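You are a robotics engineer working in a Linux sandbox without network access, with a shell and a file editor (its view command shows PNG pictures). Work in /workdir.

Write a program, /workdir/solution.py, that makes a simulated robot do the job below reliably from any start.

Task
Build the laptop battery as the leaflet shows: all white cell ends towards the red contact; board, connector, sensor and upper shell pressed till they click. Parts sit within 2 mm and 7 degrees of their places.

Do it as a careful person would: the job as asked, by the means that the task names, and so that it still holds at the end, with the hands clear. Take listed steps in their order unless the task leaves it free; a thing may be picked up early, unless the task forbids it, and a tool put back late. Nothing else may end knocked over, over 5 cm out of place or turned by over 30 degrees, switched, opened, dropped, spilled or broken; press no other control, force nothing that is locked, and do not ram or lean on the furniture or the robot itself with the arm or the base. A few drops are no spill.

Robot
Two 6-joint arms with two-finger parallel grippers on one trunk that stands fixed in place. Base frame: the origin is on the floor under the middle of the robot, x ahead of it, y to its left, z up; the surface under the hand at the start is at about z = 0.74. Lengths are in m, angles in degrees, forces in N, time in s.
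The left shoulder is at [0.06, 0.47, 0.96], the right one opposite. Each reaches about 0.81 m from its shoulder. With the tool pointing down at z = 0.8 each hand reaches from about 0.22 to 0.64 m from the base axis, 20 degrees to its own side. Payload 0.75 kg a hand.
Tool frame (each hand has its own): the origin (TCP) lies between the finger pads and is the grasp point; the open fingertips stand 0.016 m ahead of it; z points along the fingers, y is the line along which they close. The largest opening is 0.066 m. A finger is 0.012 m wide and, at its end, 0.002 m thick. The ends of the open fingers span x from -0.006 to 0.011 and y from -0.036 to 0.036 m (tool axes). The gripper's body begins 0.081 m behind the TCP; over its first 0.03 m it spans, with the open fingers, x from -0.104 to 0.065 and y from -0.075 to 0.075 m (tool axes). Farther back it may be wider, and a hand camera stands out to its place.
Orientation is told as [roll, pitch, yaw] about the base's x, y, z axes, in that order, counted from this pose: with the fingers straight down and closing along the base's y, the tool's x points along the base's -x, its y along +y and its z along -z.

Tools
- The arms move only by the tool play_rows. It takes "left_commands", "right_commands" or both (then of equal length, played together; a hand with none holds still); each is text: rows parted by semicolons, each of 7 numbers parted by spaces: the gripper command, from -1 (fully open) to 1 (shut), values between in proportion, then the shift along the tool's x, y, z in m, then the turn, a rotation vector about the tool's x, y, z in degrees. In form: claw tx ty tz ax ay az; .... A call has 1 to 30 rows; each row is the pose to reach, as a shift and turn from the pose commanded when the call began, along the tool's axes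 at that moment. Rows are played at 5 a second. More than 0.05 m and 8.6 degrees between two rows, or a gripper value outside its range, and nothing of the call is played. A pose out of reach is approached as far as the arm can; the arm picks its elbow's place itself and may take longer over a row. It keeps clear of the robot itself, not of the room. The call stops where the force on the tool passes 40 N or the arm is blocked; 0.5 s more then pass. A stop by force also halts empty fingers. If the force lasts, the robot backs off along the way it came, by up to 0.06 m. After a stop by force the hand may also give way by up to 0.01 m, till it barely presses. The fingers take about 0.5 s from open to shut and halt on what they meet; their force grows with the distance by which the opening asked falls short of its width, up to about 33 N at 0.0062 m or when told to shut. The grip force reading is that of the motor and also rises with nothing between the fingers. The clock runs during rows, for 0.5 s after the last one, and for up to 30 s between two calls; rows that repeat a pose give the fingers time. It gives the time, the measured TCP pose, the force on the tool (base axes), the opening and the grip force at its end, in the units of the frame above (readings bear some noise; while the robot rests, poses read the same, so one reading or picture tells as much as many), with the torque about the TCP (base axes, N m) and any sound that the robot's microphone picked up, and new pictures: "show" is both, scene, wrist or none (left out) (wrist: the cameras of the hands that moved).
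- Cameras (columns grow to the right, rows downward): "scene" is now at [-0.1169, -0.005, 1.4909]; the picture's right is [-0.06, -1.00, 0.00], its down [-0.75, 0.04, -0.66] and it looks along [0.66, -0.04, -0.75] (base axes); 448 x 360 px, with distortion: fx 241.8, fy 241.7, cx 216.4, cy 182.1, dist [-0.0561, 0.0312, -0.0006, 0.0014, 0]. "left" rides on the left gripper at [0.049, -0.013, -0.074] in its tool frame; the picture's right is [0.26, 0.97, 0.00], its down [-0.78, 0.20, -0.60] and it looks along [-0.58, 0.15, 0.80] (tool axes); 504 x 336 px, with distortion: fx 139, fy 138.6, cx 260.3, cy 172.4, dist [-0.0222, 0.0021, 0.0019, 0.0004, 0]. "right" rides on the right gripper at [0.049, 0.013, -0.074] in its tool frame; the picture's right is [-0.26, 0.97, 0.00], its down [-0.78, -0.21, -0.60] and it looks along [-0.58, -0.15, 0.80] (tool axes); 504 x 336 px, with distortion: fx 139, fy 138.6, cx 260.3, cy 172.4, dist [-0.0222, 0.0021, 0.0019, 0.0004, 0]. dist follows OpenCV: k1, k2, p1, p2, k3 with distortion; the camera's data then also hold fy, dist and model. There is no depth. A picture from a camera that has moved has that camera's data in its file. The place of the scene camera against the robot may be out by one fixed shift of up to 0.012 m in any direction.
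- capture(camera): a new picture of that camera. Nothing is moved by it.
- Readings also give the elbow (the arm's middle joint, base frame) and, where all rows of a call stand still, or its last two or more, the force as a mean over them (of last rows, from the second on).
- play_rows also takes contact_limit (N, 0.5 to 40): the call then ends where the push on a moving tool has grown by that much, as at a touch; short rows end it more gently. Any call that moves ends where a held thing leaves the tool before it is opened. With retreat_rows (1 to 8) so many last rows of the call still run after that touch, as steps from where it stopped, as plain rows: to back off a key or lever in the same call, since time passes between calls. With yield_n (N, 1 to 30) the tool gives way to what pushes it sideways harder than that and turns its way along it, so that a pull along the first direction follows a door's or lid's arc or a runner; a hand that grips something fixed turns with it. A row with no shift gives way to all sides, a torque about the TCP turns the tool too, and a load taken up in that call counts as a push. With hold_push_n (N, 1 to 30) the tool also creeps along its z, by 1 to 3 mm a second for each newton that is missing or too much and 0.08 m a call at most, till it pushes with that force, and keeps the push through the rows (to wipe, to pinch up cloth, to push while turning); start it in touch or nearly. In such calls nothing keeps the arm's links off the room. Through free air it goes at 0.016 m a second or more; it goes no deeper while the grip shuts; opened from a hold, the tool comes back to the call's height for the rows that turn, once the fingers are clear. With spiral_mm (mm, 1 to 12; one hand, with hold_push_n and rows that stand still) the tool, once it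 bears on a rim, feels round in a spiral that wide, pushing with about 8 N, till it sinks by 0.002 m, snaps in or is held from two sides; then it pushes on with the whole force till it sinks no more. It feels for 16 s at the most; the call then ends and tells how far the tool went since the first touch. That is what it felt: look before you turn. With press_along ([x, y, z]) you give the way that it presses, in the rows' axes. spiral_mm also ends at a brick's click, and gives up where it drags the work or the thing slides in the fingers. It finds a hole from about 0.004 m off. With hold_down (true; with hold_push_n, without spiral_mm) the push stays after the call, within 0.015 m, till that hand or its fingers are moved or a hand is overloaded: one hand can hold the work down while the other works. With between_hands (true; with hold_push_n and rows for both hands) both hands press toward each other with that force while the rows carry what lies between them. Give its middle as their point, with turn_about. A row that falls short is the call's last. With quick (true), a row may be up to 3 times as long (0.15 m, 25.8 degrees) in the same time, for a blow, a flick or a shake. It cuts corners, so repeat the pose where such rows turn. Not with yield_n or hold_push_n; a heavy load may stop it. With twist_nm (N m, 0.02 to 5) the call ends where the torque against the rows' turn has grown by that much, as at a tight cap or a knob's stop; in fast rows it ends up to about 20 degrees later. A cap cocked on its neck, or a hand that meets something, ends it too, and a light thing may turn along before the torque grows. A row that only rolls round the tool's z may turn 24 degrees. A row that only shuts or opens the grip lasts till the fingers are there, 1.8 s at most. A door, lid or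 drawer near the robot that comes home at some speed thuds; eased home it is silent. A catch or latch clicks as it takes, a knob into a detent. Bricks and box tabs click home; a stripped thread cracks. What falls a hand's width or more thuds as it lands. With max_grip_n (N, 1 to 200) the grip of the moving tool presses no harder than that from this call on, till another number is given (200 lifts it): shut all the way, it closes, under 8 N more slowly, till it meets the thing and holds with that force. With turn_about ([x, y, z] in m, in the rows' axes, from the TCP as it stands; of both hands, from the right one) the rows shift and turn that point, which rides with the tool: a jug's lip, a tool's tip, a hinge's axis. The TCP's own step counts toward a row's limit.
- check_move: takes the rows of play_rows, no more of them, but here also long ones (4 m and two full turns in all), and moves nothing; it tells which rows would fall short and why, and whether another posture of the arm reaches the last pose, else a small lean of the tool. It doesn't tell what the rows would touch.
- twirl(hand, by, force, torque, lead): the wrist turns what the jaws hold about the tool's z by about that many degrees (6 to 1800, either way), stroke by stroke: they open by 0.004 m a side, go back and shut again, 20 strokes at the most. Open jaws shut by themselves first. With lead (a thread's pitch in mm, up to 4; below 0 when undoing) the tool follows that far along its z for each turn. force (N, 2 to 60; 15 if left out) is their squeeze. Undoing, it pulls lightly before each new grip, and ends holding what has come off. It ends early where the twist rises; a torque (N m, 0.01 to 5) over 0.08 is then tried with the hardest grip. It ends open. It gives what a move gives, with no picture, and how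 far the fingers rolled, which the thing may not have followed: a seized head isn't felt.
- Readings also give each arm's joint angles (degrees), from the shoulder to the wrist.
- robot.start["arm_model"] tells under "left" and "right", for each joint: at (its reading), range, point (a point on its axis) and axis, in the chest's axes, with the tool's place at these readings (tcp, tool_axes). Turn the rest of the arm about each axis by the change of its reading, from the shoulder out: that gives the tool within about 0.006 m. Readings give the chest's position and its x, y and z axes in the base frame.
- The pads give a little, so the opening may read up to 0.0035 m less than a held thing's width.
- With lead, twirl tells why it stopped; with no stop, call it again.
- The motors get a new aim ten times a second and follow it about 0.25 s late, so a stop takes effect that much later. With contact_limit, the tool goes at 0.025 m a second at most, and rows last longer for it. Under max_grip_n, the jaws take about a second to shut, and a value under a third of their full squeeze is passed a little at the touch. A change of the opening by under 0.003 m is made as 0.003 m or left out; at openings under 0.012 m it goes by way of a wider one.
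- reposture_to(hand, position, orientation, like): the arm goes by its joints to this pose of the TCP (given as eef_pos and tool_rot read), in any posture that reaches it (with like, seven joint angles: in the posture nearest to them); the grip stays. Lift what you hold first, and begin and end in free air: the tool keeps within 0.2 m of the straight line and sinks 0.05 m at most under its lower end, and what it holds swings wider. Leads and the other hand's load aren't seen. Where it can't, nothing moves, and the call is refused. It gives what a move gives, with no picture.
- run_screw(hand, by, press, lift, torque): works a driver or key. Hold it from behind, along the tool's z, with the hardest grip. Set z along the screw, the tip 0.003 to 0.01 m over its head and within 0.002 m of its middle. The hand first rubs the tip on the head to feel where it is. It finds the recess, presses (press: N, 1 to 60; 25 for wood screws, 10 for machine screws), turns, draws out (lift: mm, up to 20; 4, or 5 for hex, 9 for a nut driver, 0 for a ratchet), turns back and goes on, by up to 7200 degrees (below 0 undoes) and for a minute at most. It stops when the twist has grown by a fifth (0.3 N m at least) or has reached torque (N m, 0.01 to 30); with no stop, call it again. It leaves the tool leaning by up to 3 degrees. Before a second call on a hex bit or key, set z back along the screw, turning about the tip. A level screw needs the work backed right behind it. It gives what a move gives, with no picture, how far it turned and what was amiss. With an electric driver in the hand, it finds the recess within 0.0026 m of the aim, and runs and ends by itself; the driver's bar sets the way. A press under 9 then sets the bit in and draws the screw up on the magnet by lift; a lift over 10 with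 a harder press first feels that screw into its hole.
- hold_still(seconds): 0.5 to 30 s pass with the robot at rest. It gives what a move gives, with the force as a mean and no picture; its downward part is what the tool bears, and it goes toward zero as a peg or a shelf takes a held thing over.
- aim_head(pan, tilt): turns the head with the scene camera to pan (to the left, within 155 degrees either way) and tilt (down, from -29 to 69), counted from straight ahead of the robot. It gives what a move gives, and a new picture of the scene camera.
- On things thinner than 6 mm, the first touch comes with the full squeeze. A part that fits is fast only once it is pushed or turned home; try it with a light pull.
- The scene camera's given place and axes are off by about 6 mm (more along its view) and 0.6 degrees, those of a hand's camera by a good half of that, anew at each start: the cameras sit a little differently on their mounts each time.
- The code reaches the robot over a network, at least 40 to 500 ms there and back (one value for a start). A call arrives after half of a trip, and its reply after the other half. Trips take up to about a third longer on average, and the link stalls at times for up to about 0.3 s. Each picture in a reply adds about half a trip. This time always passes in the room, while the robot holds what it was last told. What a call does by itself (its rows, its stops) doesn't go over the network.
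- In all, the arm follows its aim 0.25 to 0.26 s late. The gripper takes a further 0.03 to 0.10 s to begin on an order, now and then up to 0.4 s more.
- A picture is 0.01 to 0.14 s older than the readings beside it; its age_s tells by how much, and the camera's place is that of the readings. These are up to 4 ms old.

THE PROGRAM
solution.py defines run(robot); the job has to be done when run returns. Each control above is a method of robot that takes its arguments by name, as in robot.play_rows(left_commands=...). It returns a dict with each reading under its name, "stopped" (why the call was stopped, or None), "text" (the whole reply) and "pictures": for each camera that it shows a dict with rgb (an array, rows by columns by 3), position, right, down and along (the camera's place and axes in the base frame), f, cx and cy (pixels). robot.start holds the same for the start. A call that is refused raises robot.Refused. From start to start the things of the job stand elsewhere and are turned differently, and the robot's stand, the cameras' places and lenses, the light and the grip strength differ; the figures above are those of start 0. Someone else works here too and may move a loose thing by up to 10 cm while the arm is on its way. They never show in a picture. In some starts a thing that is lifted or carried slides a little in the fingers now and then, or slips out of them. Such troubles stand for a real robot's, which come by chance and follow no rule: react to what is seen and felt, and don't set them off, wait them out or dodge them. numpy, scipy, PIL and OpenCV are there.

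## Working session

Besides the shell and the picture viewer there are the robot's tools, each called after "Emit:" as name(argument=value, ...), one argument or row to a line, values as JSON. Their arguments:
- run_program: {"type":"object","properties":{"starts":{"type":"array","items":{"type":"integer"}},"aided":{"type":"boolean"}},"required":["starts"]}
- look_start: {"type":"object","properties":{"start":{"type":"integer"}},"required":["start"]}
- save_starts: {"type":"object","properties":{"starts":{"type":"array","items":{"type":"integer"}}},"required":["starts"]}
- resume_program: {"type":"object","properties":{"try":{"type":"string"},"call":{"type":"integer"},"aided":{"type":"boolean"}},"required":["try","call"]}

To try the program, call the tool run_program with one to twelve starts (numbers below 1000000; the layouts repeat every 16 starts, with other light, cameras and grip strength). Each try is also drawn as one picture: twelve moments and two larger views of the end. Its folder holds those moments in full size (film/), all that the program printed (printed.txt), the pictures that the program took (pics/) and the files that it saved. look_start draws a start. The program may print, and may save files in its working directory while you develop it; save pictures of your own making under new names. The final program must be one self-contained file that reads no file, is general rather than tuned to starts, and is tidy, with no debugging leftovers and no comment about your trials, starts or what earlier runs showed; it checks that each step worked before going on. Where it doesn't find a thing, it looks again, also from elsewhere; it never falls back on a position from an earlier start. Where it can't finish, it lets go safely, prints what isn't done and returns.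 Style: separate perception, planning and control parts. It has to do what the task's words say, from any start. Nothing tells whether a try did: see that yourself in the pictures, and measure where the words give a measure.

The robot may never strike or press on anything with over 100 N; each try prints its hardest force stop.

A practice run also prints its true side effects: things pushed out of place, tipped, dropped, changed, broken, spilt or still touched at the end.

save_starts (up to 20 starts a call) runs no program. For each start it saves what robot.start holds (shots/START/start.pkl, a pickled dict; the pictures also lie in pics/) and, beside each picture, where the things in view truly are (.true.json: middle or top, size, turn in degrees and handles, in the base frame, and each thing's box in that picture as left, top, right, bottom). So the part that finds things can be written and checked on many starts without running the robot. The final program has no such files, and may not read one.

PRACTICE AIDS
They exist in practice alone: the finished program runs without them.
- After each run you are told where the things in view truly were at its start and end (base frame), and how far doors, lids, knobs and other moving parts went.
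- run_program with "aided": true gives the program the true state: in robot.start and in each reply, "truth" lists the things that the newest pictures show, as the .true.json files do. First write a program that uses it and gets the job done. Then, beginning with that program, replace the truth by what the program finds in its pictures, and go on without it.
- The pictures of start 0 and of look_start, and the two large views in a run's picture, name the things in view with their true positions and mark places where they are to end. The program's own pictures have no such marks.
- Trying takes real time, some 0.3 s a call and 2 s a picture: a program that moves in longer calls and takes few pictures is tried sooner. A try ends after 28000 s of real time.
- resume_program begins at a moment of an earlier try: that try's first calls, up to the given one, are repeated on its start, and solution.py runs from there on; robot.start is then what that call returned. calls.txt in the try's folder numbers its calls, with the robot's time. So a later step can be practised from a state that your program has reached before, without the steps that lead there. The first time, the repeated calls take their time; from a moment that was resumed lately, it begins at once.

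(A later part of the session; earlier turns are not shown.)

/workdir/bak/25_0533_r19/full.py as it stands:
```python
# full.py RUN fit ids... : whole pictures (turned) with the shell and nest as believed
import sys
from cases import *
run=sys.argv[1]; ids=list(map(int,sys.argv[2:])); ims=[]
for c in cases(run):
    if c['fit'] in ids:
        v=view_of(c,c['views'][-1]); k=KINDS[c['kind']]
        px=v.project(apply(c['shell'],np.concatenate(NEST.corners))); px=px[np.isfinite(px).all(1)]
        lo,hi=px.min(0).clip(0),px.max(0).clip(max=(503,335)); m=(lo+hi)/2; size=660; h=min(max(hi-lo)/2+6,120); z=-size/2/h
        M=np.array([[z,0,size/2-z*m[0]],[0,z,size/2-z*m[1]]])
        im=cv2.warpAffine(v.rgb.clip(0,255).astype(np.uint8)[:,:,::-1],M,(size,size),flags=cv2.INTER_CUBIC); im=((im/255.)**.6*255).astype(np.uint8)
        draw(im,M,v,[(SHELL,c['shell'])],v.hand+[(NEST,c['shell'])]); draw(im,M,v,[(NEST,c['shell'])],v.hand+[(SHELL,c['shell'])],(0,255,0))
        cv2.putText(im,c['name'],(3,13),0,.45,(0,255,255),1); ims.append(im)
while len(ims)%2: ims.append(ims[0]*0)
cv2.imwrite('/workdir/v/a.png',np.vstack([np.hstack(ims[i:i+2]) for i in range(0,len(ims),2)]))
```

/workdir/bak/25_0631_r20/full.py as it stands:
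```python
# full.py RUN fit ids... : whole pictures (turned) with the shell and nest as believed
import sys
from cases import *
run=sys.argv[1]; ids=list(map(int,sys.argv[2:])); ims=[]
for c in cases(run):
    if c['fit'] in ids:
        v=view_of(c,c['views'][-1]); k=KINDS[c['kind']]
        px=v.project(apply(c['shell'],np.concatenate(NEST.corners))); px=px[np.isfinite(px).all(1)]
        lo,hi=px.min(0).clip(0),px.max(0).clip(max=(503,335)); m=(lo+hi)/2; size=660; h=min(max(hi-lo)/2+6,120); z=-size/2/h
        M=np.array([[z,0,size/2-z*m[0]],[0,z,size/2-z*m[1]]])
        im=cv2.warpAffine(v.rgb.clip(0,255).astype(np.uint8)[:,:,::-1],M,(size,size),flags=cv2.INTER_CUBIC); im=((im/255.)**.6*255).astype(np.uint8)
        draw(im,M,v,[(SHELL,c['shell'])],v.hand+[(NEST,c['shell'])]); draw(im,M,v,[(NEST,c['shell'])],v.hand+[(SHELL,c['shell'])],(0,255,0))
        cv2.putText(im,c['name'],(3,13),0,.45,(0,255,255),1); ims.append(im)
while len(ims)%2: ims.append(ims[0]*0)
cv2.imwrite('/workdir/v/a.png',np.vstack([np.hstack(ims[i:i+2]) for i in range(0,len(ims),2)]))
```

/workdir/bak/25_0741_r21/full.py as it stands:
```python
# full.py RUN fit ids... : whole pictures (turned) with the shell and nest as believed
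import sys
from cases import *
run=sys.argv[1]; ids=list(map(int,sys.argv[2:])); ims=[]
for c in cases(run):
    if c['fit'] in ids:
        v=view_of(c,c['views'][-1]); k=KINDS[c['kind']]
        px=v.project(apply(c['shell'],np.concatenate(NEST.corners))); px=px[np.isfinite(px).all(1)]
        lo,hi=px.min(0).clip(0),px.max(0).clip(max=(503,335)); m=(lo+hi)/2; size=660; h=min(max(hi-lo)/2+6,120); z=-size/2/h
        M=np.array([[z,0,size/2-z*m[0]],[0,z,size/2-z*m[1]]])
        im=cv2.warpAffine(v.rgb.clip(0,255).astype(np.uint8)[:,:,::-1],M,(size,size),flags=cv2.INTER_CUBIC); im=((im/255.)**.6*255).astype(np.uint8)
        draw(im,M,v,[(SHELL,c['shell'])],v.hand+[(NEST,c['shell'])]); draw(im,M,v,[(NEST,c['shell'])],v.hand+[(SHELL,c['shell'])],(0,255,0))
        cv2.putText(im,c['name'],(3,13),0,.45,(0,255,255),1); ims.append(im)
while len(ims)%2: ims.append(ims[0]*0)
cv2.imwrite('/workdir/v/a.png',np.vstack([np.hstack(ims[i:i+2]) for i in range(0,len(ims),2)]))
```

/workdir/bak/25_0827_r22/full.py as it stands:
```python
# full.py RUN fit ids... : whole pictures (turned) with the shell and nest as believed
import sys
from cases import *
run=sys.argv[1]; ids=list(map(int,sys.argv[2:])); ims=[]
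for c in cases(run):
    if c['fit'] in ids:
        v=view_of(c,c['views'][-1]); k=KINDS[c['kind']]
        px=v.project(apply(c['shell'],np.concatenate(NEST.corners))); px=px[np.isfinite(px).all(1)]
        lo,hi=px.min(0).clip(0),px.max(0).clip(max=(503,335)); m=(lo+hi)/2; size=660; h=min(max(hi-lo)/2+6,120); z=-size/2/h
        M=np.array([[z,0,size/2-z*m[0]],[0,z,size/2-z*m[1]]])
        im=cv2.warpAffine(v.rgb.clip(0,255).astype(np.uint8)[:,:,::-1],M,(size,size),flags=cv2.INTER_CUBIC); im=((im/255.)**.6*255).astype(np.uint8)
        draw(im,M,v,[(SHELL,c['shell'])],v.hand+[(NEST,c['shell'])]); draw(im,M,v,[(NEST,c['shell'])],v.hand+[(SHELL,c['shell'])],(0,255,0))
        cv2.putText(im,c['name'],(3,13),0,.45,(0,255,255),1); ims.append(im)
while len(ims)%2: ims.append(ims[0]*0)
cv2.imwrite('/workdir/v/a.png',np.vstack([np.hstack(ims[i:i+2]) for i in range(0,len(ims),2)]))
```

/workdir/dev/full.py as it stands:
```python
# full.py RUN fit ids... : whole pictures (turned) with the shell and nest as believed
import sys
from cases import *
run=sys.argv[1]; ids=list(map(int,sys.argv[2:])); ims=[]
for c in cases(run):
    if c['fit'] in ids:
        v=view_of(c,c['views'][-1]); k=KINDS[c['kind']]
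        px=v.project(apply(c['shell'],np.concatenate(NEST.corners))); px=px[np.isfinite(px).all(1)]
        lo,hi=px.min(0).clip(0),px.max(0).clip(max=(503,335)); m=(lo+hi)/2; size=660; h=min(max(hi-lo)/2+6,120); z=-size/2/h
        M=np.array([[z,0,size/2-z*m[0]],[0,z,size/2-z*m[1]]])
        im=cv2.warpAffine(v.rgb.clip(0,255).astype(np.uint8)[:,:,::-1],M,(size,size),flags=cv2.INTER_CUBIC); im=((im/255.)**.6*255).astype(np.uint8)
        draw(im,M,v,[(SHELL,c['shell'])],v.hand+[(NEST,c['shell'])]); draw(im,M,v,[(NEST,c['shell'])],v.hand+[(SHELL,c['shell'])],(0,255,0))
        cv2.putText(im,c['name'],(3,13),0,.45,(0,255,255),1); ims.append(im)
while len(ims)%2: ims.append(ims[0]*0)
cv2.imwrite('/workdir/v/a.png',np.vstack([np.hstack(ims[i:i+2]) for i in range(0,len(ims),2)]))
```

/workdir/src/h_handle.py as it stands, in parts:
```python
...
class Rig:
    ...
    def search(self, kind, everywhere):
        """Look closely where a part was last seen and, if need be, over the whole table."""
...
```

View /workdir/v/a.png

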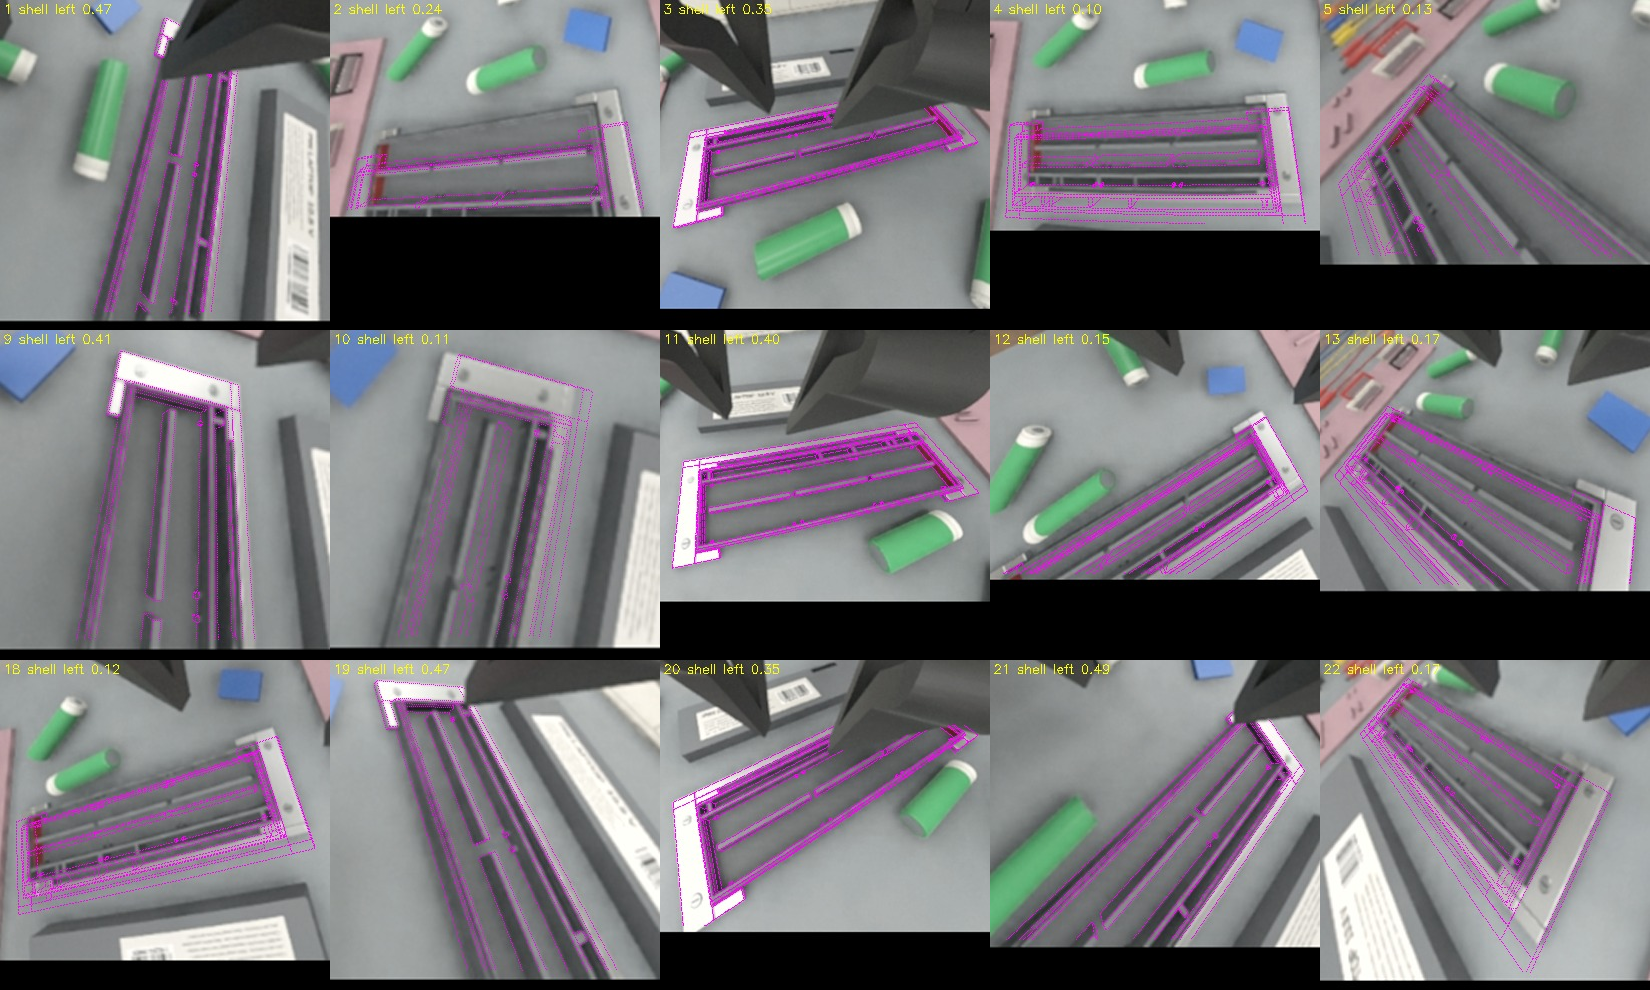

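```bash
cd /workdir && cat src/g_arm.py; python3 - <<'E'
import glob,re
import numpy as np
first=[];rest=[]
for f in sorted(glob.glob('runs/02[0-2]_*/log.txt')+glob.glob('runs/01[5-9]_*/log.txt')):
    pre=True; row=[]
    for l in open(f):
        if 'STEP' in l: pre=False
        m=re.search(r'fit \d+ shell (\w+) agr ([\d.-]+) len (\d+)',l)
        if m:
            (row if pre else rest).append(float(m.group(2)))
    first+=row
    if row and min(row)<0.31: print(f,row)
print(np.percentile(first,[0,1,2,5,10,25,50,90]))
print(np.percentile(rest,[0,1,2,5,10,25,50,90]))
E
```

```text
# ======================================================================================
# Control of one arm
# ======================================================================================

class Trouble(Exception):
    """A step did not go as planned."""


class Ear:
    """A catch snaps as it takes and pops as it lets go. Counts those that hold."""

    def __init__(self):
        self.caught, self.clicked, self.popped_at = 0, False, np.zeros(3)

    def hear(self, text, spot):
        for sound in re.findall("snap|click|pop", " ".join(re.findall("heard.*", text))):
            self.clicked = sound != "pop"
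            self.caught += 1 if self.clicked else -1
            self.popped_at = self.popped_at if self.clicked else spot


class Arm:
    """Moves one arm so that its tool truly gets where it is wanted, and takes its pictures."""

    def __init__(self, robot, side, ear):
        self.robot, self.ear, self.side, self.sign = robot, ear, side, 1 if side == "left" else -1
        shoulder = np.add(robot.start["chest position"], robot.start["arm_model"][side]["point"][1])
        self.chain = Chain(1000 * shoulder)
        self.calibration, self.lag = Calibration(self.chain), Lag()
        self.way, self.opening, self.command = np.zeros(6), OPEN, None
        self.gain, self.mishaps, self.other = 1.0, [], None
        self.read(robot.start)
        self.mount = inv(self.told) @ View(robot.start["pictures"][side]).told

    def read(self, reply):
        turned = Rotation.from_euler("xyz", reply[self.side + "_tool_rot"], degrees=True).as_matrix()
        self.told = pose(turned, 1000 * np.array(reply[self.side + "_eef_pos"])) @ DOWN
        self.q = self.chain.inverse(self.told)
        self.gap = 1000 * reply[self.side + "_finger_gap"]
        self.force = np.linalg.norm(reply[self.side + "_wrist_force"])
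        self.calibration.move_to(self.q)
        self.ear.hear(reply["text"], self.told[:3, 3])
        self.reply = reply

    @property
    def tool(self):
        return self.calibration.tool(self.q)

    def solids(self):
        return fingers(self.tool, self.gap) + [(BODY, self.tool)]

    def anchor(self):
        """Rows count from the commanded pose, which is known only after a move to a given pose."""
        for _ in range(4):
            command = self.chain.forward(self.chain.limited(self.q + self.lag.expected(self.q, np.zeros(6))))
            angles = Rotation.from_matrix((command @ DOWN)[:3, :3]).as_euler("xyz", degrees=True)
            try:
                self.read(self.robot.reposture_to(hand=self.side, position=command[:3, 3] / 1000, orientation=angles,
                                                  like=self.reply[self.side + "_joint angles"]))
                self.command, self.way = command, np.zeros(6)
                return
            except self.robot.Refused:
                note("ANCHOR REFUSED")  #dev
                self.play([shift((10, 0, 12) @ self.told[:3, :3])])
        raise Trouble("the %s arm cannot get free" % self.side)

    def play(self, steps, **extra):
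        rows = ";".join("%.4f %.6f %.6f %.6f %.4f %.4f %.4f" % (1 - 2 * self.opening / OPEN, *v[:3] / 1000, *v[3:])
                        for v in map(to_vector, steps))
        try:
            self.read(self.robot.play_rows(**{self.side + "_commands": rows}, **extra))
        except self.robot.Refused as refusal:
            raise Trouble("a move of the %s arm was refused: %s" % (self.side, refusal))

    def commands(self, postures):
        """Commanded poses, near enough to each other, that make up for sag and friction."""
        poses, last = [self.command], self.q
        for q in postures:
            self.way = np.where(abs(q - last) > 0.04, np.sign(q - last), self.way)
            goal = self.chain.limited(q + self.lag.expected(q, self.way))
            poses += between(poses[-1], self.chain.forward(goal), 48, 8.4)
            last = q
        return poses[1:]

    def run(self, postures, rest=1, free=True, show=False):
        """Pass through joint postures. In free air, the rest of the lag is learnt."""
        if self.command is None:
            self.anchor()
        start, poses = self.q, self.commands(postures)
        poses += [poses[-1] if poses else self.command] * (rest + show)
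        while poses:
            now, poses = poses[:20], poses[20:]
            self.play(inv(self.command) @ now, **{"show": "wrist"} if show and not poses else {})
            self.command = now[-1]
            trace_call(self, free)  #dev
            stopped = self.reply["stopped"]
            if stopped:
                self.other.command, self.other.gap = None, 1000 * self.reply[self.other.side + "_finger_gap"]
            if stopped or "out of reach" in self.reply["text"]:
                self.command, free = None, False
                if len(postures) and (stopped or poses or distance(self.told, now[-1])[0] > 25):
                    self.mishaps.append(self.tool)
                    raise Trouble("the %s arm was stopped" % self.side)
        if free and len(postures):
            self.lag.learn(self.q, self.way, self.chain.inverse(self.command) - self.q, abs(self.q - start).max())
        return self.view() if show else None

    def view(self):
        picture = self.reply["pictures"].get(self.side) or self.robot.capture(camera=self.side)["pictures"][self.side]
        view = View(picture, self.gain)
        view.arm, view.q, view.gap = self, self.q, self.gap
        trace_view(view)  #dev
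        return self.place(view)

    def place(self, view):
        """Give one of this arm's pictures its pose, by what is now known of the arm."""
        self.calibration.move_to(view.q)
        view.tool = self.calibration.tool(view.q)
        view.pose = view.tool @ self.mount
        return view

    def move(self, goal, step=30.0, **how):
        return self.run(self.calibration.posture(np.array(between(self.tool, goal, step))), **how)

    def bear(self, goal, force, rows=2, **how):
        """Aim for a pose and, as far as something is in the way, push on it with a force."""
        q = self.calibration.posture(goal)
        start = self.q if self.command is None else self.chain.inverse(self.command) - self.lag.expected(self.q, self.way)
        end = q + self.chain.give(q, force)
        return self.run(start + np.linspace(0, 1, rows + 1)[1:, None] * (end - start), free=False, **how)

    def relax(self):
        """Stay in place and push on nothing."""
        self.way = np.zeros(6)
        self.run([self.q], free=False)

    def miss(self, goal, point=TIP):
        """From where a point of the tool is to where it would be at the goal."""
        return (goal @ point)[:3, 3] - (self.tool @ point)[:3, 3]

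    def settle(self, goal, tolerance=0.8, point=TIP, tries=4, free=True):
        """The joints stick and slip, so a pose is approached again until it is met."""
        for _ in range(tries):
            if np.linalg.norm(self.miss(goal, point) / tolerance) < 1:
                return
            self.move(goal, free=free)

    def grip(self, opening, rest=3, show=False):
        self.opening = opening
        return self.run([], rest, show=show)
runs/016_start57/log.txt [0.41, 0.43, 0.39, 0.41, 0.3, 0.4, 0.44, 0.36, 0.41, 0.44]
runs/017_start69/log.txt [0.19, 0.45, 0.4, 0.45, 0.47, 0.4, 0.46, 0.42, 0.4, 0.47, 0.49]
runs/017_start75/log.txt [0.46, 0.36, 0.38, 0.37, 0.33, 0.3, 0.42, 0.42, 0.36, 0.47]
runs/019_start80/log.txt [0.36, 0.37, 0.35, 0.34, 0.28, 0.39, 0.44, 0.35, 0.47, 0.41]
runs/019_start85/log.txt [0.11, 0.48, 0.42, 0.41, 0.4, 0.39, 0.41, 0.39, 0.39, 0.44, 0.44]
runs/019_start87/log.txt [0.14, 0.44, 0.39, 0.43, 0.35, 0.4, 0.39, 0.4, 0.39, 0.41, 0.38]
runs/019_start89/log.txt [0.36, 0.37, 0.32, 0.37, 0.29, 0.43, 0.45, 0.38, 0.47, 0.49]
runs/020_start107/log.txt [0.46, 0.35, 0.37, 0.37, 0.36, 0.36, 0.37, 0.36, 0.43, 0.3]
runs/021_start111/log.txt [0.34, 0.32, 0.33, 0.36, 0.3, 0.4, 0.38, 0.36, 0.46, 0.4]
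runs/021_start122/log.txt [0.46, 0.22, 0.34, 0.13, 0.1, 0.13, 0.1, 0.41, 0.11, 0.4, 0.39, 0.14, 0.12, 0.14, 0.32, 0.46, 0.35, 0.44, 0.15, 0.15, 0.38, 0.41, 0.46, 0.4, 0.44]
runs/022_start138/log.txt [0.35, 0.41, 0.35, 0.39, 0.42, 0.24, 0.37, 0.37, 0.38, 0.41]
runs/022_start139/log.txt [0.47, 0.24, 0.35, 0.1, 0.13, 0.1, 0.13, 0.41, 0.11, 0.4, 0.15, 0.17, 0.11, 0.39, 0.18, 0.12, 0.47, 0.35, 0.49, 0.17, 0.15, 0.17]
[0.1  0.11 0.13 0.24 0.32 0.36 0.39 0.46]
[-0.3   0.05  0.08  0.18  0.25  0.32  0.38  0.48]
```

```bash
cd /workdir && sed -n '/STEP 4/,$p' runs/022_start113/log.txt | grep -v "fit .* shell" | cut -c1-190 | head -150
```

```text
[169 378] === STEP 4 control board cpu 72
[169 378] plan control board inf None [573.5 -113.3 744.4]
[169 378] pull right [572.2 -151.2 759.1] [0.4 0.2 -0.9] [20.0 34.6 -0.0]
[172 391]  fit 70 lying control board agr 0.29 len 797 [-0.6 -0.3 5.8 2.4 -1.1 0.6] share 0.74 [0.0 -584.3]
[172 391]    truth lying err [0.9 0.4 1.3] tool [1.2 0.7 -0.8] start off 4.8 tilt 93 
[172 391]  fit 71 lying control board agr 0.16 len 819 [6.3 -4.8 6.2 2.1 -5.0 0.2] share -0.11 [0.0 -390.2]
[172 391]    truth lying err [-26.8 15.9 1.7] tool [2.2 -30.2 -7.6] start off 39.4 tilt 93 
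[172 391]  fit 72 lying control board agr 0.29 len 799 [16.7 -10.3 5.9 2.5 -1.3 0.6] share 0.74 [0.0 -585.4]
[172 391]    truth lying err [0.8 0.4 1.3] tool [1.2 0.7 -0.8] start off 19.7 tilt 93 
[172 391]  fit 73 lying control board agr 0.24 len 761 [9.8 -5.9 5.8 3.7 1.9 1.2] share 0.42 [0.0 -441.2]
[172 391]    truth lying err [28.6 -15.2 1.2] tool [0.3 31.9 5.8] start off 21.5 tilt 93 
[172 391]  fit 74 lying control board agr 0.24 len 766 [-7.5 4.1 5.8 3.6 1.7 1.2] share 0.42 [0.0 -440.6]
[172 391]    truth lying err [28.7 -15.2 1.2] tool [0.3 32.0 5.8] start off 41.2 tilt 93 
[178 403] pulled [3.4 -5.1 5.1]
[182 409]  fit 75 lying control board agr 0.28 len 519 [-10.7 -7.3 9.8 -6.2 7.1 33.9] share 0.65 [0.0]
[182 409]    truth lying err [0.5 0.3 3.9] tool [2.0 1.0 -3.2] start off 14.7 tilt 83 
[182 409]  fit 76 lying control board agr 0.30 len 179 [-17.9 -10.7 1.6 -2.0 0.3 -2.9] share 0.00 [0.0]
[182 409]    truth lying err [-45.9 4.9 -4.3] tool [-16.6 -41.6 -12.1] start off 32.7 tilt 83 
[182 409]  fit 77 lying control board agr 0.28 len 519 [8.9 -11.4 10.0 -6.1 7.3 33.9] share 0.65 [0.0]
[182 409]    truth lying err [0.5 0.3 4.1] tool [2.1 1.1 -3.4] start off 15.5 tilt 83 
[182 409]  fit 78 lying control board agr 0.20 len 640 [-0.9 8.7 5.4 -0.2 9.1 33.5] share 0.05 [0.0]
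[182 409]    truth lying err [29.8 12.3 -0.5] tool [22.1 18.4 14.7] start off 31.5 tilt 83 
[182 409]  fit 79 lying control board agr 0.07 len 668 [-18.4 14.2 -2.9 1.8 -2.6 14.6] share -0.84 [0.0]
[182 409]    truth lying err [31.9 13.8 -8.8] tool [20.8 17.6 23.3] start off 50.7 tilt 83 UNSEEN
[182 409] plan control board 4.9 (right,False) (left,True) [575.5 -98.7 752.9]
[184 416]  fit 80 lying control board agr 0.39 len 470 [-2.1 -0.3 -1.9 -1.3 -1.5 -0.3] share 0.79 [0.0]
[184 416]    truth lying err [-1.6 -0.0 2.0] tool [1.0 0.4 -2.3] start off 3.9 tilt 83 
[184 416]  fit 81 lying control board agr 0.16 len 586 [7.5 4.2 -2.5 -4.9 4.3 -1.4] share -0.07 [0.0]
[184 416]    truth lying err [-28.8 -10.5 6.7] tool [28.4 0.8 -13.2] start off 40.2 tilt 83 
[184 416]  fit 82 lying control board agr 0.27 len 479 [15.4 7.0 -3.5 -2.5 -1.5 -0.2] share 0.79 [0.0]
[184 416]    truth lying err [-2.5 -0.2 3.0] tool [1.7 0.5 -3.5] start off 20.4 tilt 83 
[184 416]  fit 83 lying control board agr 0.32 len 466 [-19.1 -7.6 -0.9 -1.4 -2.4 -0.1] share 0.79 [0.0]
[184 416]    truth lying err [-0.3 0.1 0.4] tool [0.1 0.2 -0.4] start off 20.4 tilt 83 
[184 416]  fit 84 lying control board agr 0.28 len 361 [-8.6 -3.5 -1.7 -1.4 -0.3 -0.5] share 0.55 [0.0]
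[184 416]    truth lying err [28.7 11.7 -3.1] tool [-29.5 -0.0 9.7] start off 40.2 tilt 83 
[185 419]  fit 85 lying control board agr 0.33 len 989 [0.7 0.0 -0.7 -1.5 -1.0 0.2] share 0.76 [0.0]
[185 419]    truth lying err [-1.0 -0.0 1.3] tool [0.6 0.2 -1.5] start off 2.6 tilt 83 
[192 427] at the grasp right [-0.1 -1.1 -0.7]
[193 429] gap 17.3 of 18.0
[194 431]  fit 86 held control board agr 0.30 len 428 [-1.2 -0.0 0.8 0.7 -0.7 0.7] share 0.64 [0.0]
[194 431]    truth held err [-0.5 0.8 0.4] tool [-0.0 0.8 -0.5] start off 2.1 tilt 82 
[194 431] plan control board 3.1 (right,False) (left,True) [577.5 -97.2 778.4]
[196 437]  fit 87 held control board agr 0.30 len 437 [-0.3 -0.0 0.6 -0.1 0.0 0.1] share 0.79 [0.0]
[196 437]    truth held err [-0.3 0.5 0.1] tool [-0.2 -0.5 0.1] start off 0.7 tilt 59 
[199 446]  fit 88 offered control board agr 0.29 len 1198 [-0.2 1.9 -0.3 -0.9 1.1 -0.1] share 0.71 [0.0]
[199 446]    truth offered err [-0.5 -0.2 -0.5] tool [-0.6 0.0 0.4] start off 2.1 tilt 59 
[199 446]  fit 89 offered control board agr 0.29 len 1199 [-0.2 4.9 -0.4 -0.9 1.1 -0.1] share 0.71 [0.0]
[199 446]    truth offered err [-0.5 -0.2 -0.5] tool [-0.6 0.0 0.3] start off 5.0 tilt 59 
[199 446]  fit 90 offered control board agr 0.29 len 1198 [-0.2 -1.1 -0.3 -0.9 1.1 -0.1] share 0.71 [0.0]
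[199 446]    truth offered err [-0.5 -0.2 -0.5] tool [-0.6 0.0 0.4] start off 1.4 tilt 59 
[200 449]  fit 91 offered control board agr 0.31 len 2630 [-0.1 0.2 -0.5 -0.3 0.6 -0.1] share 0.71 [0.0]
[200 449]    truth offered err [-0.7 0.1 -0.1] tool [-0.7 0.2 -0.1] start off 0.7 tilt 59 
[200 449]  fit 92 offered control board agr 0.31 len 2628 [-0.1 3.2 -0.6 -0.3 0.5 -0.1] share 0.71 [0.0]
[200 449]    truth offered err [-0.7 0.2 -0.1] tool [-0.7 0.2 -0.2] start off 3.1 tilt 59 
[200 449]  fit 93 offered control board agr 0.31 len 2623 [-0.1 -2.8 -0.5 -0.3 0.5 -0.1] share 0.71 [0.0]
[200 449]    truth offered err [-0.7 0.1 -0.1] tool [-0.7 0.2 -0.1] start off 3.1 tilt 59 
[204 455] at the grasp left [0.9 -0.4 -0.1]
[205 457] gap 4.1 of 6.2
[210 468]  fit 94 held control board agr 0.33 len 751 [1.1 0.2 -0.0 -0.3 -0.8 -0.0] share 0.59 [0.0]
[210 468]    truth held err [-1.5 -0.2 -0.2] tool [-1.3 0.7 0.1] start off 2.5 tilt 59 
[210 468] plan control board 0.5 (left,False) [382.5 38.8 875.8]
[211 472]  fit 96 held control board agr 0.20 len 754 [0.3 -0.1 0.4 0.0 -0.5 0.3] share 0.32 [0.0]
[211 472]    truth held err [-0.2 -0.0 -0.4] tool [-0.0 0.2 0.4] start off 0.4 tilt 3 
[212 475]  fit 98 held control board agr 0.22 len 743 [0.0 0.1 0.0 0.0 -1.4 0.1] share 0.27 [0.0]
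[212 475]    truth held err [0.1 -0.5 -0.5] tool [0.5 -0.1 0.5] start off 0.7 tilt 4 
[214 478] hover toe 12.1 heel 19.1 back 3.4 across 0.0
[215 480] dip toe 1.3 heel 8.5 back 3.1 across 0.1 wanted 0.7
[216 481] slide toe 0.7 heel 7.3 back -0.4 across -0.7
[217 482] heel toe 1.3 heel 5.0 back -0.4 across 0.5
[218 484] level toe 1.6 heel 1.2 back -0.6 across 0.7
[219 485]  fit 100 held control board agr 0.25 len 705 [0.1 -0.1 0.1 1.0 -0.7 0.1] share 0.09 [0.0]
[219 485]    truth held err [-0.8 -0.7 -1.0] tool [0.6 0.8 1.0] start off 1.5 tilt 1 
[219 485] down toe 1.9 heel 0.0 back -0.5 across 0.2
[219 485] rise 1.4
[225 494] regripped gap 4.1 [-0.1 0.5 -1.7]
[226 495] press 6 reads 9 [-0.9 0.6 -0.8]
[227 496] press 8 reads 18 [-1.2 0.6 -1.0]
[228 498] press 10 reads 18 [-1.3 0.6 -1.1]
[229 499] press 12 reads 15 [-1.4 0.7 -1.1]
[230 500] press 14 reads 18 [-1.4 0.5 -1.3]
[231 501] SOUND ['heard: snap']
[231 501] press 16 reads 20 [-1.1 0.6 -1.9]
[235 506] === STEP 5 connector cpu 85
[235 506] plan connector 4.3 (right,False) (left,True) [282.5 -177.5 743.0]
[238 520]   pins side 1 facing 0.79 shown 57 period 10.4 swing 0.006 share 0.02
[238 520]   pins side -1 facing 0.79 shown 57 period 10.4 swing 0.006 share 0.02
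[238 520]  fit 102 lying connector agr 0.45 len 321 [-1.4 -4.7 0.3 -0.7 0.9 2.1] share 0.76 [-15.2 0.0]
[238 520]    truth lying err [0.1 -1.2 0.3] tool [-1.1 0.2 0.6] start off 3.8 tilt 90 
[238 520] plan connector 4.0 (right,False) (left,True) [281.1 -182.2 743.3]
[240 527]  fit 103 lying connector agr 0.49 len 166 [-0.3 -0.0 0.2 -1.3 1.3 -0.2] share 0.77 [0.0 -15.2]
[240 527]    truth lying err [-0.2 -1.2 0.5] tool [1.0 -0.7 -0.5] start off 1.2 tilt 90 
[241 529]  fit 104 lying connector agr 0.48 len 368 [-0.0 0.2 0.2 0.0 0.3 -0.1] share 0.72 [0.0 -15.2]
[241 529]    truth lying err [-0.2 -1.0 0.8] tool [0.9 -0.5 -0.7] start off 1.4 tilt 90 
[248 537] at the grasp right [1.1 -0.0 -0.5]
[249 539] gap 32.6 of 34.0
[250 541]  fit 105 held connector agr 0.37 len 218 [-0.7 -0.1 0.9 -0.4 0.1 -0.1] share 0.51 [0.0 -15.2]
[250 541]    truth held err [-0.1 -1.3 -0.6] tool [0.9 -0.9 0.6] start off 1.8 tilt 90 
[250 541] plan connector 3.5 (right,False) (left,True) [280.9 -181.3 768.4]
[252 547]  fit 106 held connector agr 0.40 len 216 [-0.2 0.0 0.5 -0.1 0.7 -0.1] share 0.87 [0.0 -15.2]
[252 547]    truth held err [-0.2 -0.9 -0.7] tool [-1.1 -0.2 0.2] start off 0.9 tilt 67 
[255 556]   pins side 1 facing 0.99 shown 57 period 5.1 swing 0.119 share 0.74
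[255 556]   pins side -1 facing 0.99 shown 57 period 5.1 swing 0.119 share 0.74
[255 556]  fit 107 offered connector agr 0.50 len 598 [-0.5 -0.5 0.1 0.7 0.0 -0.2] share 0.60 [0.0 -25.2]
[255 556]    truth offered err [-0.6 -1.7 -1.4] tool [-0.9 -0.3 2.1] start off 2.0 tilt 67 
[256 558]   pins side 1 facing 0.97 shown 57 period 6.0 swing 0.192 share 1.00
[256 558]   pins side -1 facing 0.97 shown 57 period 6.0 swing 0.193 share 1.01
[256 558]  fit 108 offered connector agr 0.47 len 1030 [-0.5 0.1 0.0 -0.5 0.5 -0.4] share 0.68 [0.0 -36.8]
[256 558]    truth offered err [-1.1 -1.8 -1.4] tool [-1.3 -0.2 2.1] start off 2.3 tilt 67 
[258 561] at the grasp left [-0.5 -0.1 0.1]
[259 563] gap 5.4 of 6.0
[263 572]   pins side 1 facing 0.96 shown 57 period 6.6 swing 0.255 share 1.23
[263 572]   pins side -1 facing 0.96 shown 57 period 6.6 swing 0.255 share 1.23
[263 572]  fit 109 held connector agr 0.40 len 183 [0.8 0.2 0.0 0.5 0.5 0.3] share 0.50 [0.0 -49.4]
[263 572]    truth held err [-1.6 -0.8 -1.7] tool [-1.9 -0.8 1.3] start off 3.2 tilt 64 
[263 572] plan connector 1.3 (left,False) [376.4 18.2 838.3]
[264 576]   pins side 1 facing 0.96 shown 57 period 6.6 swing 0.247 share 1.19
[264 576]   pins side -1 facing 0.96 shown 57 period 6.6 swing 0.247 share 1.19
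[264 576]  fit 111 held connector agr 0.22 len 179 [-0.1 0.1 0.0 -0.0 -0.1 0.1] share -0.20 [0.0 -62.0]
[264 576]    truth held err [-0.2 -0.3 -0.8] tool [-0.0 0.2 0.9] start off 0.9 tilt 9 
[265 579]   pins side 1 facing 0.96 shown 57 period 6.6 swing 0.246 share 1.18
[265 579]  fit 113 held connector agr 0.24 len 178 [0.2 -0.1 -0.0 1.0 -0.5 0.0] share -0.06 [0.0]
[265 579]    truth held err [0.6 -0.1 -0.8] tool [-0.0 -0.6 0.8] start off 0.9 tilt 1 
[270 586] felt toe 7.3 heel 7.7 back 0.9 across 0.3 error -1.6
[271 587]   pins side 1 facing 0.96 shown 57 period 6.6 swing 0.251 share 1.20
[271 587]  fit 115 held connector agr 0.17 len 184 [-0.0 -0.0 0.0 -0.5 -0.0 0.0] share -0.38 [0.0]
[271 587]    truth held err [0.4 -1.3 -2.3] tool [0.5 -0.5 2.6] start off 2.7 tilt 10 UNSEEN
[274 591] hover toe 12.9 heel 18.6 back 2.3 across 0.2
[275 593] dip toe 5.9 heel 12.0 back 4.9 across 2.7 wanted 2.2
[277 596]   pins side 1 facing 0.96 shown 57 period 6.6 swing 0.245 share 1.18
[277 596]  fit 117 held connector agr 0.23 len 180 [-0.1 0.0 -0.0 -0.2 0.5 -0.0] share -0.27 [0.0]
[277 596]    truth held err [-1.1 -0.7 -3.1] tool [-0.4 1.0 3.2] start off 3.4 tilt 10 
[281 601] hover toe 12.6 heel 18.6 back 3.7 across 0.8
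[282 603] dip toe 11.6 heel 18.1 back 6.4 across 3.0 wanted 2.2
[284 605]   pins side 1 facing 0.95 shown 57 period 6.6 swing 0.252 share 1.21
[284 605]  fit 119 held connector agr 0.24 len 182 [0.0 -0.0 0.0 0.7 0.1 -0.1] share -0.16 [0.0]
[284 605]    truth held err [-1.5 -0.8 -2.2] tool [0.0 1.4 2.4] start off 2.8 tilt 9 
[288 610] hover toe 11.6 heel 17.6 back 2.7 across 1.6
[289 612] dip toe 10.6 heel 16.9 back 4.4 across 2.6 wanted 2.2
[291 614]   pins side 1 facing 0.95 shown 57 period 6.6 swing 0.246 share 1.19
[291 614]  fit 121 held connector agr 0.24 len 182 [0.0 -0.0 -0.0 0.1 0.4 -0.1] share -0.16 [0.0]
[291 614]    truth held err [-1.6 -0.4 -2.2] tool [-0.4 1.6 2.2] start off 2.8 tilt 9 
[293 617] hover toe 11.7 heel 17.5 back 3.4 across -1.0
[294 619] dip toe 11.6 heel 17.9 back 8.3 across 2.8 wanted 2.2
[296 621]   pins side 1 facing 0.95 shown 57 period 6.6 swing 0.251 share 1.21
[296 621]  fit 123 held connector agr 0.24 len 180 [-0.0 -0.0 0.0 0.1 -0.1 -0.1] share -0.18 [0.0]
[296 621]    truth held err [-3.4 -1.2 -1.5] tool [0.6 3.4 1.9] start off 4.0 tilt 9 
[297 623] hover toe 12.7 heel 18.6 back 6.0 across -0.2
[298 625] dip toe 13.3 heel 19.6 back 9.2 across 2.9 wanted 2.2
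[300 628]   pins side 1 facing 0.95 shown 57 period 6.6 swing 0.244 share 1.18
[300 628]  fit 125 held connector agr 0.16 len 184 [-0.1 0.0 -0.1 -0.3 -0.3 -0.1] share -0.25 [0.0]
```

```bash
cd /workdir && sed -n '/STEP 5/,$p' runs/022_start113/log.txt | grep -v "pins side\|truth" | cut -c1-150 | sed -n '16,110p'; dev/py dev/full.py 022_start113 100 111 113 115 117 119
```

```text
[263 572]  fit 109 held connector agr 0.40 len 183 [0.8 0.2 0.0 0.5 0.5 0.3] share 0.50 [0.0 -49.4]
[263 572] plan connector 1.3 (left,False) [376.4 18.2 838.3]
[264 576]  fit 110 shell left agr 0.35 len 2091 [0.0 -0.8 -0.2 0.1 -0.7 -0.9]
[264 576]  fit 111 held connector agr 0.22 len 179 [-0.1 0.1 0.0 -0.0 -0.1 0.1] share -0.20 [0.0 -62.0]
[265 579]  fit 112 shell left agr 0.45 len 2625 [0.3 0.1 0.8 -0.7 -1.2 -0.2]
[265 579]  fit 113 held connector agr 0.24 len 178 [0.2 -0.1 -0.0 1.0 -0.5 0.0] share -0.06 [0.0]
[270 586] felt toe 7.3 heel 7.7 back 0.9 across 0.3 error -1.6
[271 587]  fit 114 shell left agr 0.27 len 2315 [-0.1 0.2 2.5 2.5 -0.6 -0.8]
[271 587]  fit 115 held connector agr 0.17 len 184 [-0.0 -0.0 0.0 -0.5 -0.0 0.0] share -0.38 [0.0]
[274 591] hover toe 12.9 heel 18.6 back 2.3 across 0.2
[275 593] dip toe 5.9 heel 12.0 back 4.9 across 2.7 wanted 2.2
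[277 596]  fit 116 shell left agr 0.27 len 2207 [-0.0 0.7 0.0 -0.2 0.4 1.0]
[277 596]  fit 117 held connector agr 0.23 len 180 [-0.1 0.0 -0.0 -0.2 0.5 -0.0] share -0.27 [0.0]
[281 601] hover toe 12.6 heel 18.6 back 3.7 across 0.8
[282 603] dip toe 11.6 heel 18.1 back 6.4 across 3.0 wanted 2.2
[284 605]  fit 118 shell left agr 0.28 len 2227 [0.2 1.8 0.1 -0.8 0.3 1.1]
[284 605]  fit 119 held connector agr 0.24 len 182 [0.0 -0.0 0.0 0.7 0.1 -0.1] share -0.16 [0.0]
[288 610] hover toe 11.6 heel 17.6 back 2.7 across 1.6
[289 612] dip toe 10.6 heel 16.9 back 4.4 across 2.6 wanted 2.2
[291 614]  fit 120 shell left agr 0.26 len 2339 [-0.7 1.0 0.2 1.0 -0.8 1.0]
[291 614]  fit 121 held connector agr 0.24 len 182 [0.0 -0.0 -0.0 0.1 0.4 -0.1] share -0.16 [0.0]
[293 617] hover toe 11.7 heel 17.5 back 3.4 across -1.0
[294 619] dip toe 11.6 heel 17.9 back 8.3 across 2.8 wanted 2.2
[296 621]  fit 122 shell left agr 0.26 len 2029 [0.7 4.5 -1.7 -1.8 2.3 1.5]
[296 621]  fit 123 held connector agr 0.24 len 180 [-0.0 -0.0 0.0 0.1 -0.1 -0.1] share -0.18 [0.0]
[297 623] hover toe 12.7 heel 18.6 back 6.0 across -0.2
[298 625] dip toe 13.3 heel 19.6 back 9.2 across 2.9 wanted 2.2
[300 628]  fit 124 shell left agr 0.03 len 2277 [-0.1 0.3 0.2 0.7 -0.5 -0.2]
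[300 628]  fit 125 held connector agr 0.16 len 184 [-0.1 0.0 -0.1 -0.3 -0.3 -0.1] share -0.25 [0.0]
[304 632] hover toe 13.8 heel 19.8 back 4.8 across 2.1
[305 634] dip toe 13.7 heel 20.2 back 6.8 across 4.7 wanted 2.2
[307 637]  fit 126 shell left agr 0.25 len 2245 [-0.4 1.4 0.5 0.2 0.8 1.3]
[307 637]  fit 127 held connector agr 0.23 len 184 [0.0 -0.0 0.0 0.2 -0.0 -0.0] share -0.13 [0.0]
[309 640] hover toe 12.0 heel 18.0 back 4.3 across -1.4
[310 642] dip toe 11.8 heel 18.2 back 6.6 across 1.6 wanted 2.2
[312 644]  fit 128 shell left agr 0.26 len 2194 [0.9 1.1 0.2 1.3 0.0 -1.3]
[312 644]  fit 129 held connector agr 0.22 len 183 [0.1 0.0 -0.0 -0.3 -0.0 -0.0] share -0.21 [0.0]
[313 646] hover toe 12.2 heel 17.9 back 0.6 across -0.2
[314 648] dip toe 12.0 heel 18.2 back 3.5 across 2.5 wanted 2.2
[316 650]  fit 130 shell left agr 0.20 len 2249 [-1.4 0.6 -0.5 -0.5 -1.6 -0.1]
[316 650]  fit 131 held connector agr 0.22 len 182 [-0.1 0.0 -0.0 0.0 -0.2 -0.0] share -0.19 [0.0]
[318 653] hover toe 12.5 heel 18.4 back 6.0 across 0.6
[319 655] dip toe 12.1 heel 18.5 back 7.9 across 2.8 wanted 2.2
[321 657]  fit 132 shell left agr 0.19 len 2138 [1.1 2.5 -0.7 0.1 -0.8 0.1]
[321 657]  fit 133 held connector agr 0.22 len 182 [0.0 0.0 -0.0 0.0 0.0 -0.1] share -0.28 [0.0]
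[325 662] hover toe 13.4 heel 19.5 back 2.8 across -1.5
[326 664] dip toe 12.3 heel 18.6 back 6.2 across 1.5 wanted 2.2
[327 665] TROUBLE the connector does not find its slot
[328 667] plan connector 3.9 (left,False) [451.1 8.5 786.2]
[329 668]  fit 134 shell left agr 0.25 len 2043 [-0.3 4.0 -0.6 -0.4 -1.7 -1.2]
[329 668]  fit 135 held connector agr 0.23 len 176 [0.2 0.0 -0.2 0.4 -1.0 0.1] share -0.06 [0.0]
[330 671]  fit 136 shell left agr 0.23 len 2469 [0.7 2.3 -0.2 0.7 -1.7 0.4]
[330 671]  fit 137 held connector agr 0.23 len 179 [-0.1 -0.1 -0.1 -0.0 0.3 0.2] share -0.16 [0.0]
[335 678] felt toe 12.7 heel 13.0 back 1.2 across -0.3 error 3.8
[336 679]  fit 138 shell left agr 0.24 len 2344 [0.2 0.9 -0.7 0.9 -1.0 -0.4]
[336 679]  fit 139 held connector agr 0.23 len 186 [0.1 0.0 0.0 -0.6 0.2 0.1] share -0.23 [0.0]
[340 684] hover toe 12.1 heel 18.3 back 3.8 across 0.4
[341 686] dip toe 12.1 heel 18.5 back 5.3 across 1.8 wanted 2.2
[343 689]  fit 140 shell left agr 0.22 len 2162 [-0.1 1.1 -0.7 0.3 -1.2 -0.6]
[343 689]  fit 141 held connector agr 0.22 len 185 [-0.1 -0.0 0.0 0.1 0.5 -0.2] share -0.20 [0.0]
[343 689] hover toe 12.1 heel 18.4 back 3.9 across 0.2
[344 691] dip toe 11.7 heel 17.7 back 5.1 across 1.7 wanted 2.2
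[346 694]  fit 142 shell left agr 0.23 len 2198 [0.4 1.4 -0.8 0.0 -0.7 0.1]
[346 694]  fit 143 held connector agr 0.24 len 185 [-0.0 0.0 -0.0 -0.2 -0.2 -0.1] share -0.22 [0.0]
[349 698] hover toe 12.4 heel 18.3 back 2.4 across 0.1
[350 699] dip toe 12.1 heel 18.5 back 5.9 across 2.0 wanted 2.2
[352 702]  fit 144 shell left agr 0.22 len 2192 [0.5 0.3 -0.3 0.6 -0.7 -0.3]
[352 702]  fit 145 held connector agr 0.21 len 185 [-0.1 0.0 0.1 -0.0 -0.3 -0.2] share -0.19 [0.0]
[352 702] hover toe 12.7 heel 18.2 back 4.2 across -0.8
[353 704] dip toe 12.2 heel 18.4 back 6.7 across 0.8 wanted 2.2
[355 706]  fit 146 shell left agr 0.22 len 2216 [0.4 -0.7 -0.2 0.9 -0.4 -0.1]
[355 706]  fit 147 held connector agr 0.22 len 184 [0.0 -0.0 0.0 -0.0 -0.1 -0.1] share -0.22 [0.0]
[357 709] hover toe 12.4 heel 18.4 back 5.8 across -0.5
[358 711] dip toe 12.1 heel 18.4 back 7.9 across 2.0 wanted 2.2
[360 714]  fit 148 shell left agr 0.23 len 2229 [0.3 2.7 -0.9 -0.3 -1.0 -0.4]
[360 714]  fit 149 held connector agr 0.22 len 185 [0.1 0.1 -0.1 -0.3 -0.2 0.0] share -0.29 [0.0]
[364 719] hover toe 13.1 heel 19.2 back 4.2 across 3.0
[365 720] dip toe 8.2 heel 14.2 back 3.7 across 2.7 wanted 2.2
[367 723]  fit 150 shell left agr 0.19 len 2348 [0.4 -6.2 3.6 3.6 -2.0 -1.0]
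[367 723]  fit 151 held connector agr 0.23 len 187 [0.1 0.0 -0.1 0.1 -0.1 0.2] share -0.12 [0.0]
[370 727] hover toe 12.1 heel 18.0 back 3.5 across -1.4
[371 729] dip toe 7.9 heel 14.0 back 4.0 across -1.3 wanted 2.2
[373 731]  fit 152 shell left agr 0.19 len 2329 [0.2 -6.1 3.4 2.8 -1.6 -0.9]
[373 731]  fit 153 held connector agr 0.22 len 181 [0.0 -0.0 -0.0 0.7 -0.2 0.0] share -0.27 [0.0]
[374 733] hover toe 12.8 heel 18.8 back 1.3 across 0.2
[375 735] dip toe 8.2 heel 14.6 back 1.6 across 6.1 wanted 2.2
[377 738]  fit 154 shell left agr 0.10 len 2323 [-0.1 -1.3 -1.5 -0.8 0.2 1.7]
[377 738]  fit 155 held connector agr 0.21 len 177 [-0.1 -0.0 -0.1 0.4 -0.3 0.2] share -0.21 [0.0]
[381 743] hover toe 12.5 heel 18.5 back 4.8 across 1.0
[382 745] dip toe 12.3 heel 18.5 back 8.2 across 4.7 wanted 2.2
[384 747]  fit 156 shell left agr 0.09 len 2287 [0.1 0.9 -0.2 0.1 -0.8 -0.0]
[384 747]  fit 157 held connector agr 0.23 len 178 [0.1 -0.0 0.1 -0.0 -0.3 -0.1] share -0.32 [0.0]
[386 750] hover toe 12.1 heel 18.1 back 2.2 across -0.8
[387 752] dip toe 12.2 heel 18.6 back 4.5 across 1.6 wanted 2.2
[388 753] TROUBLE the connector does not find its slot
```

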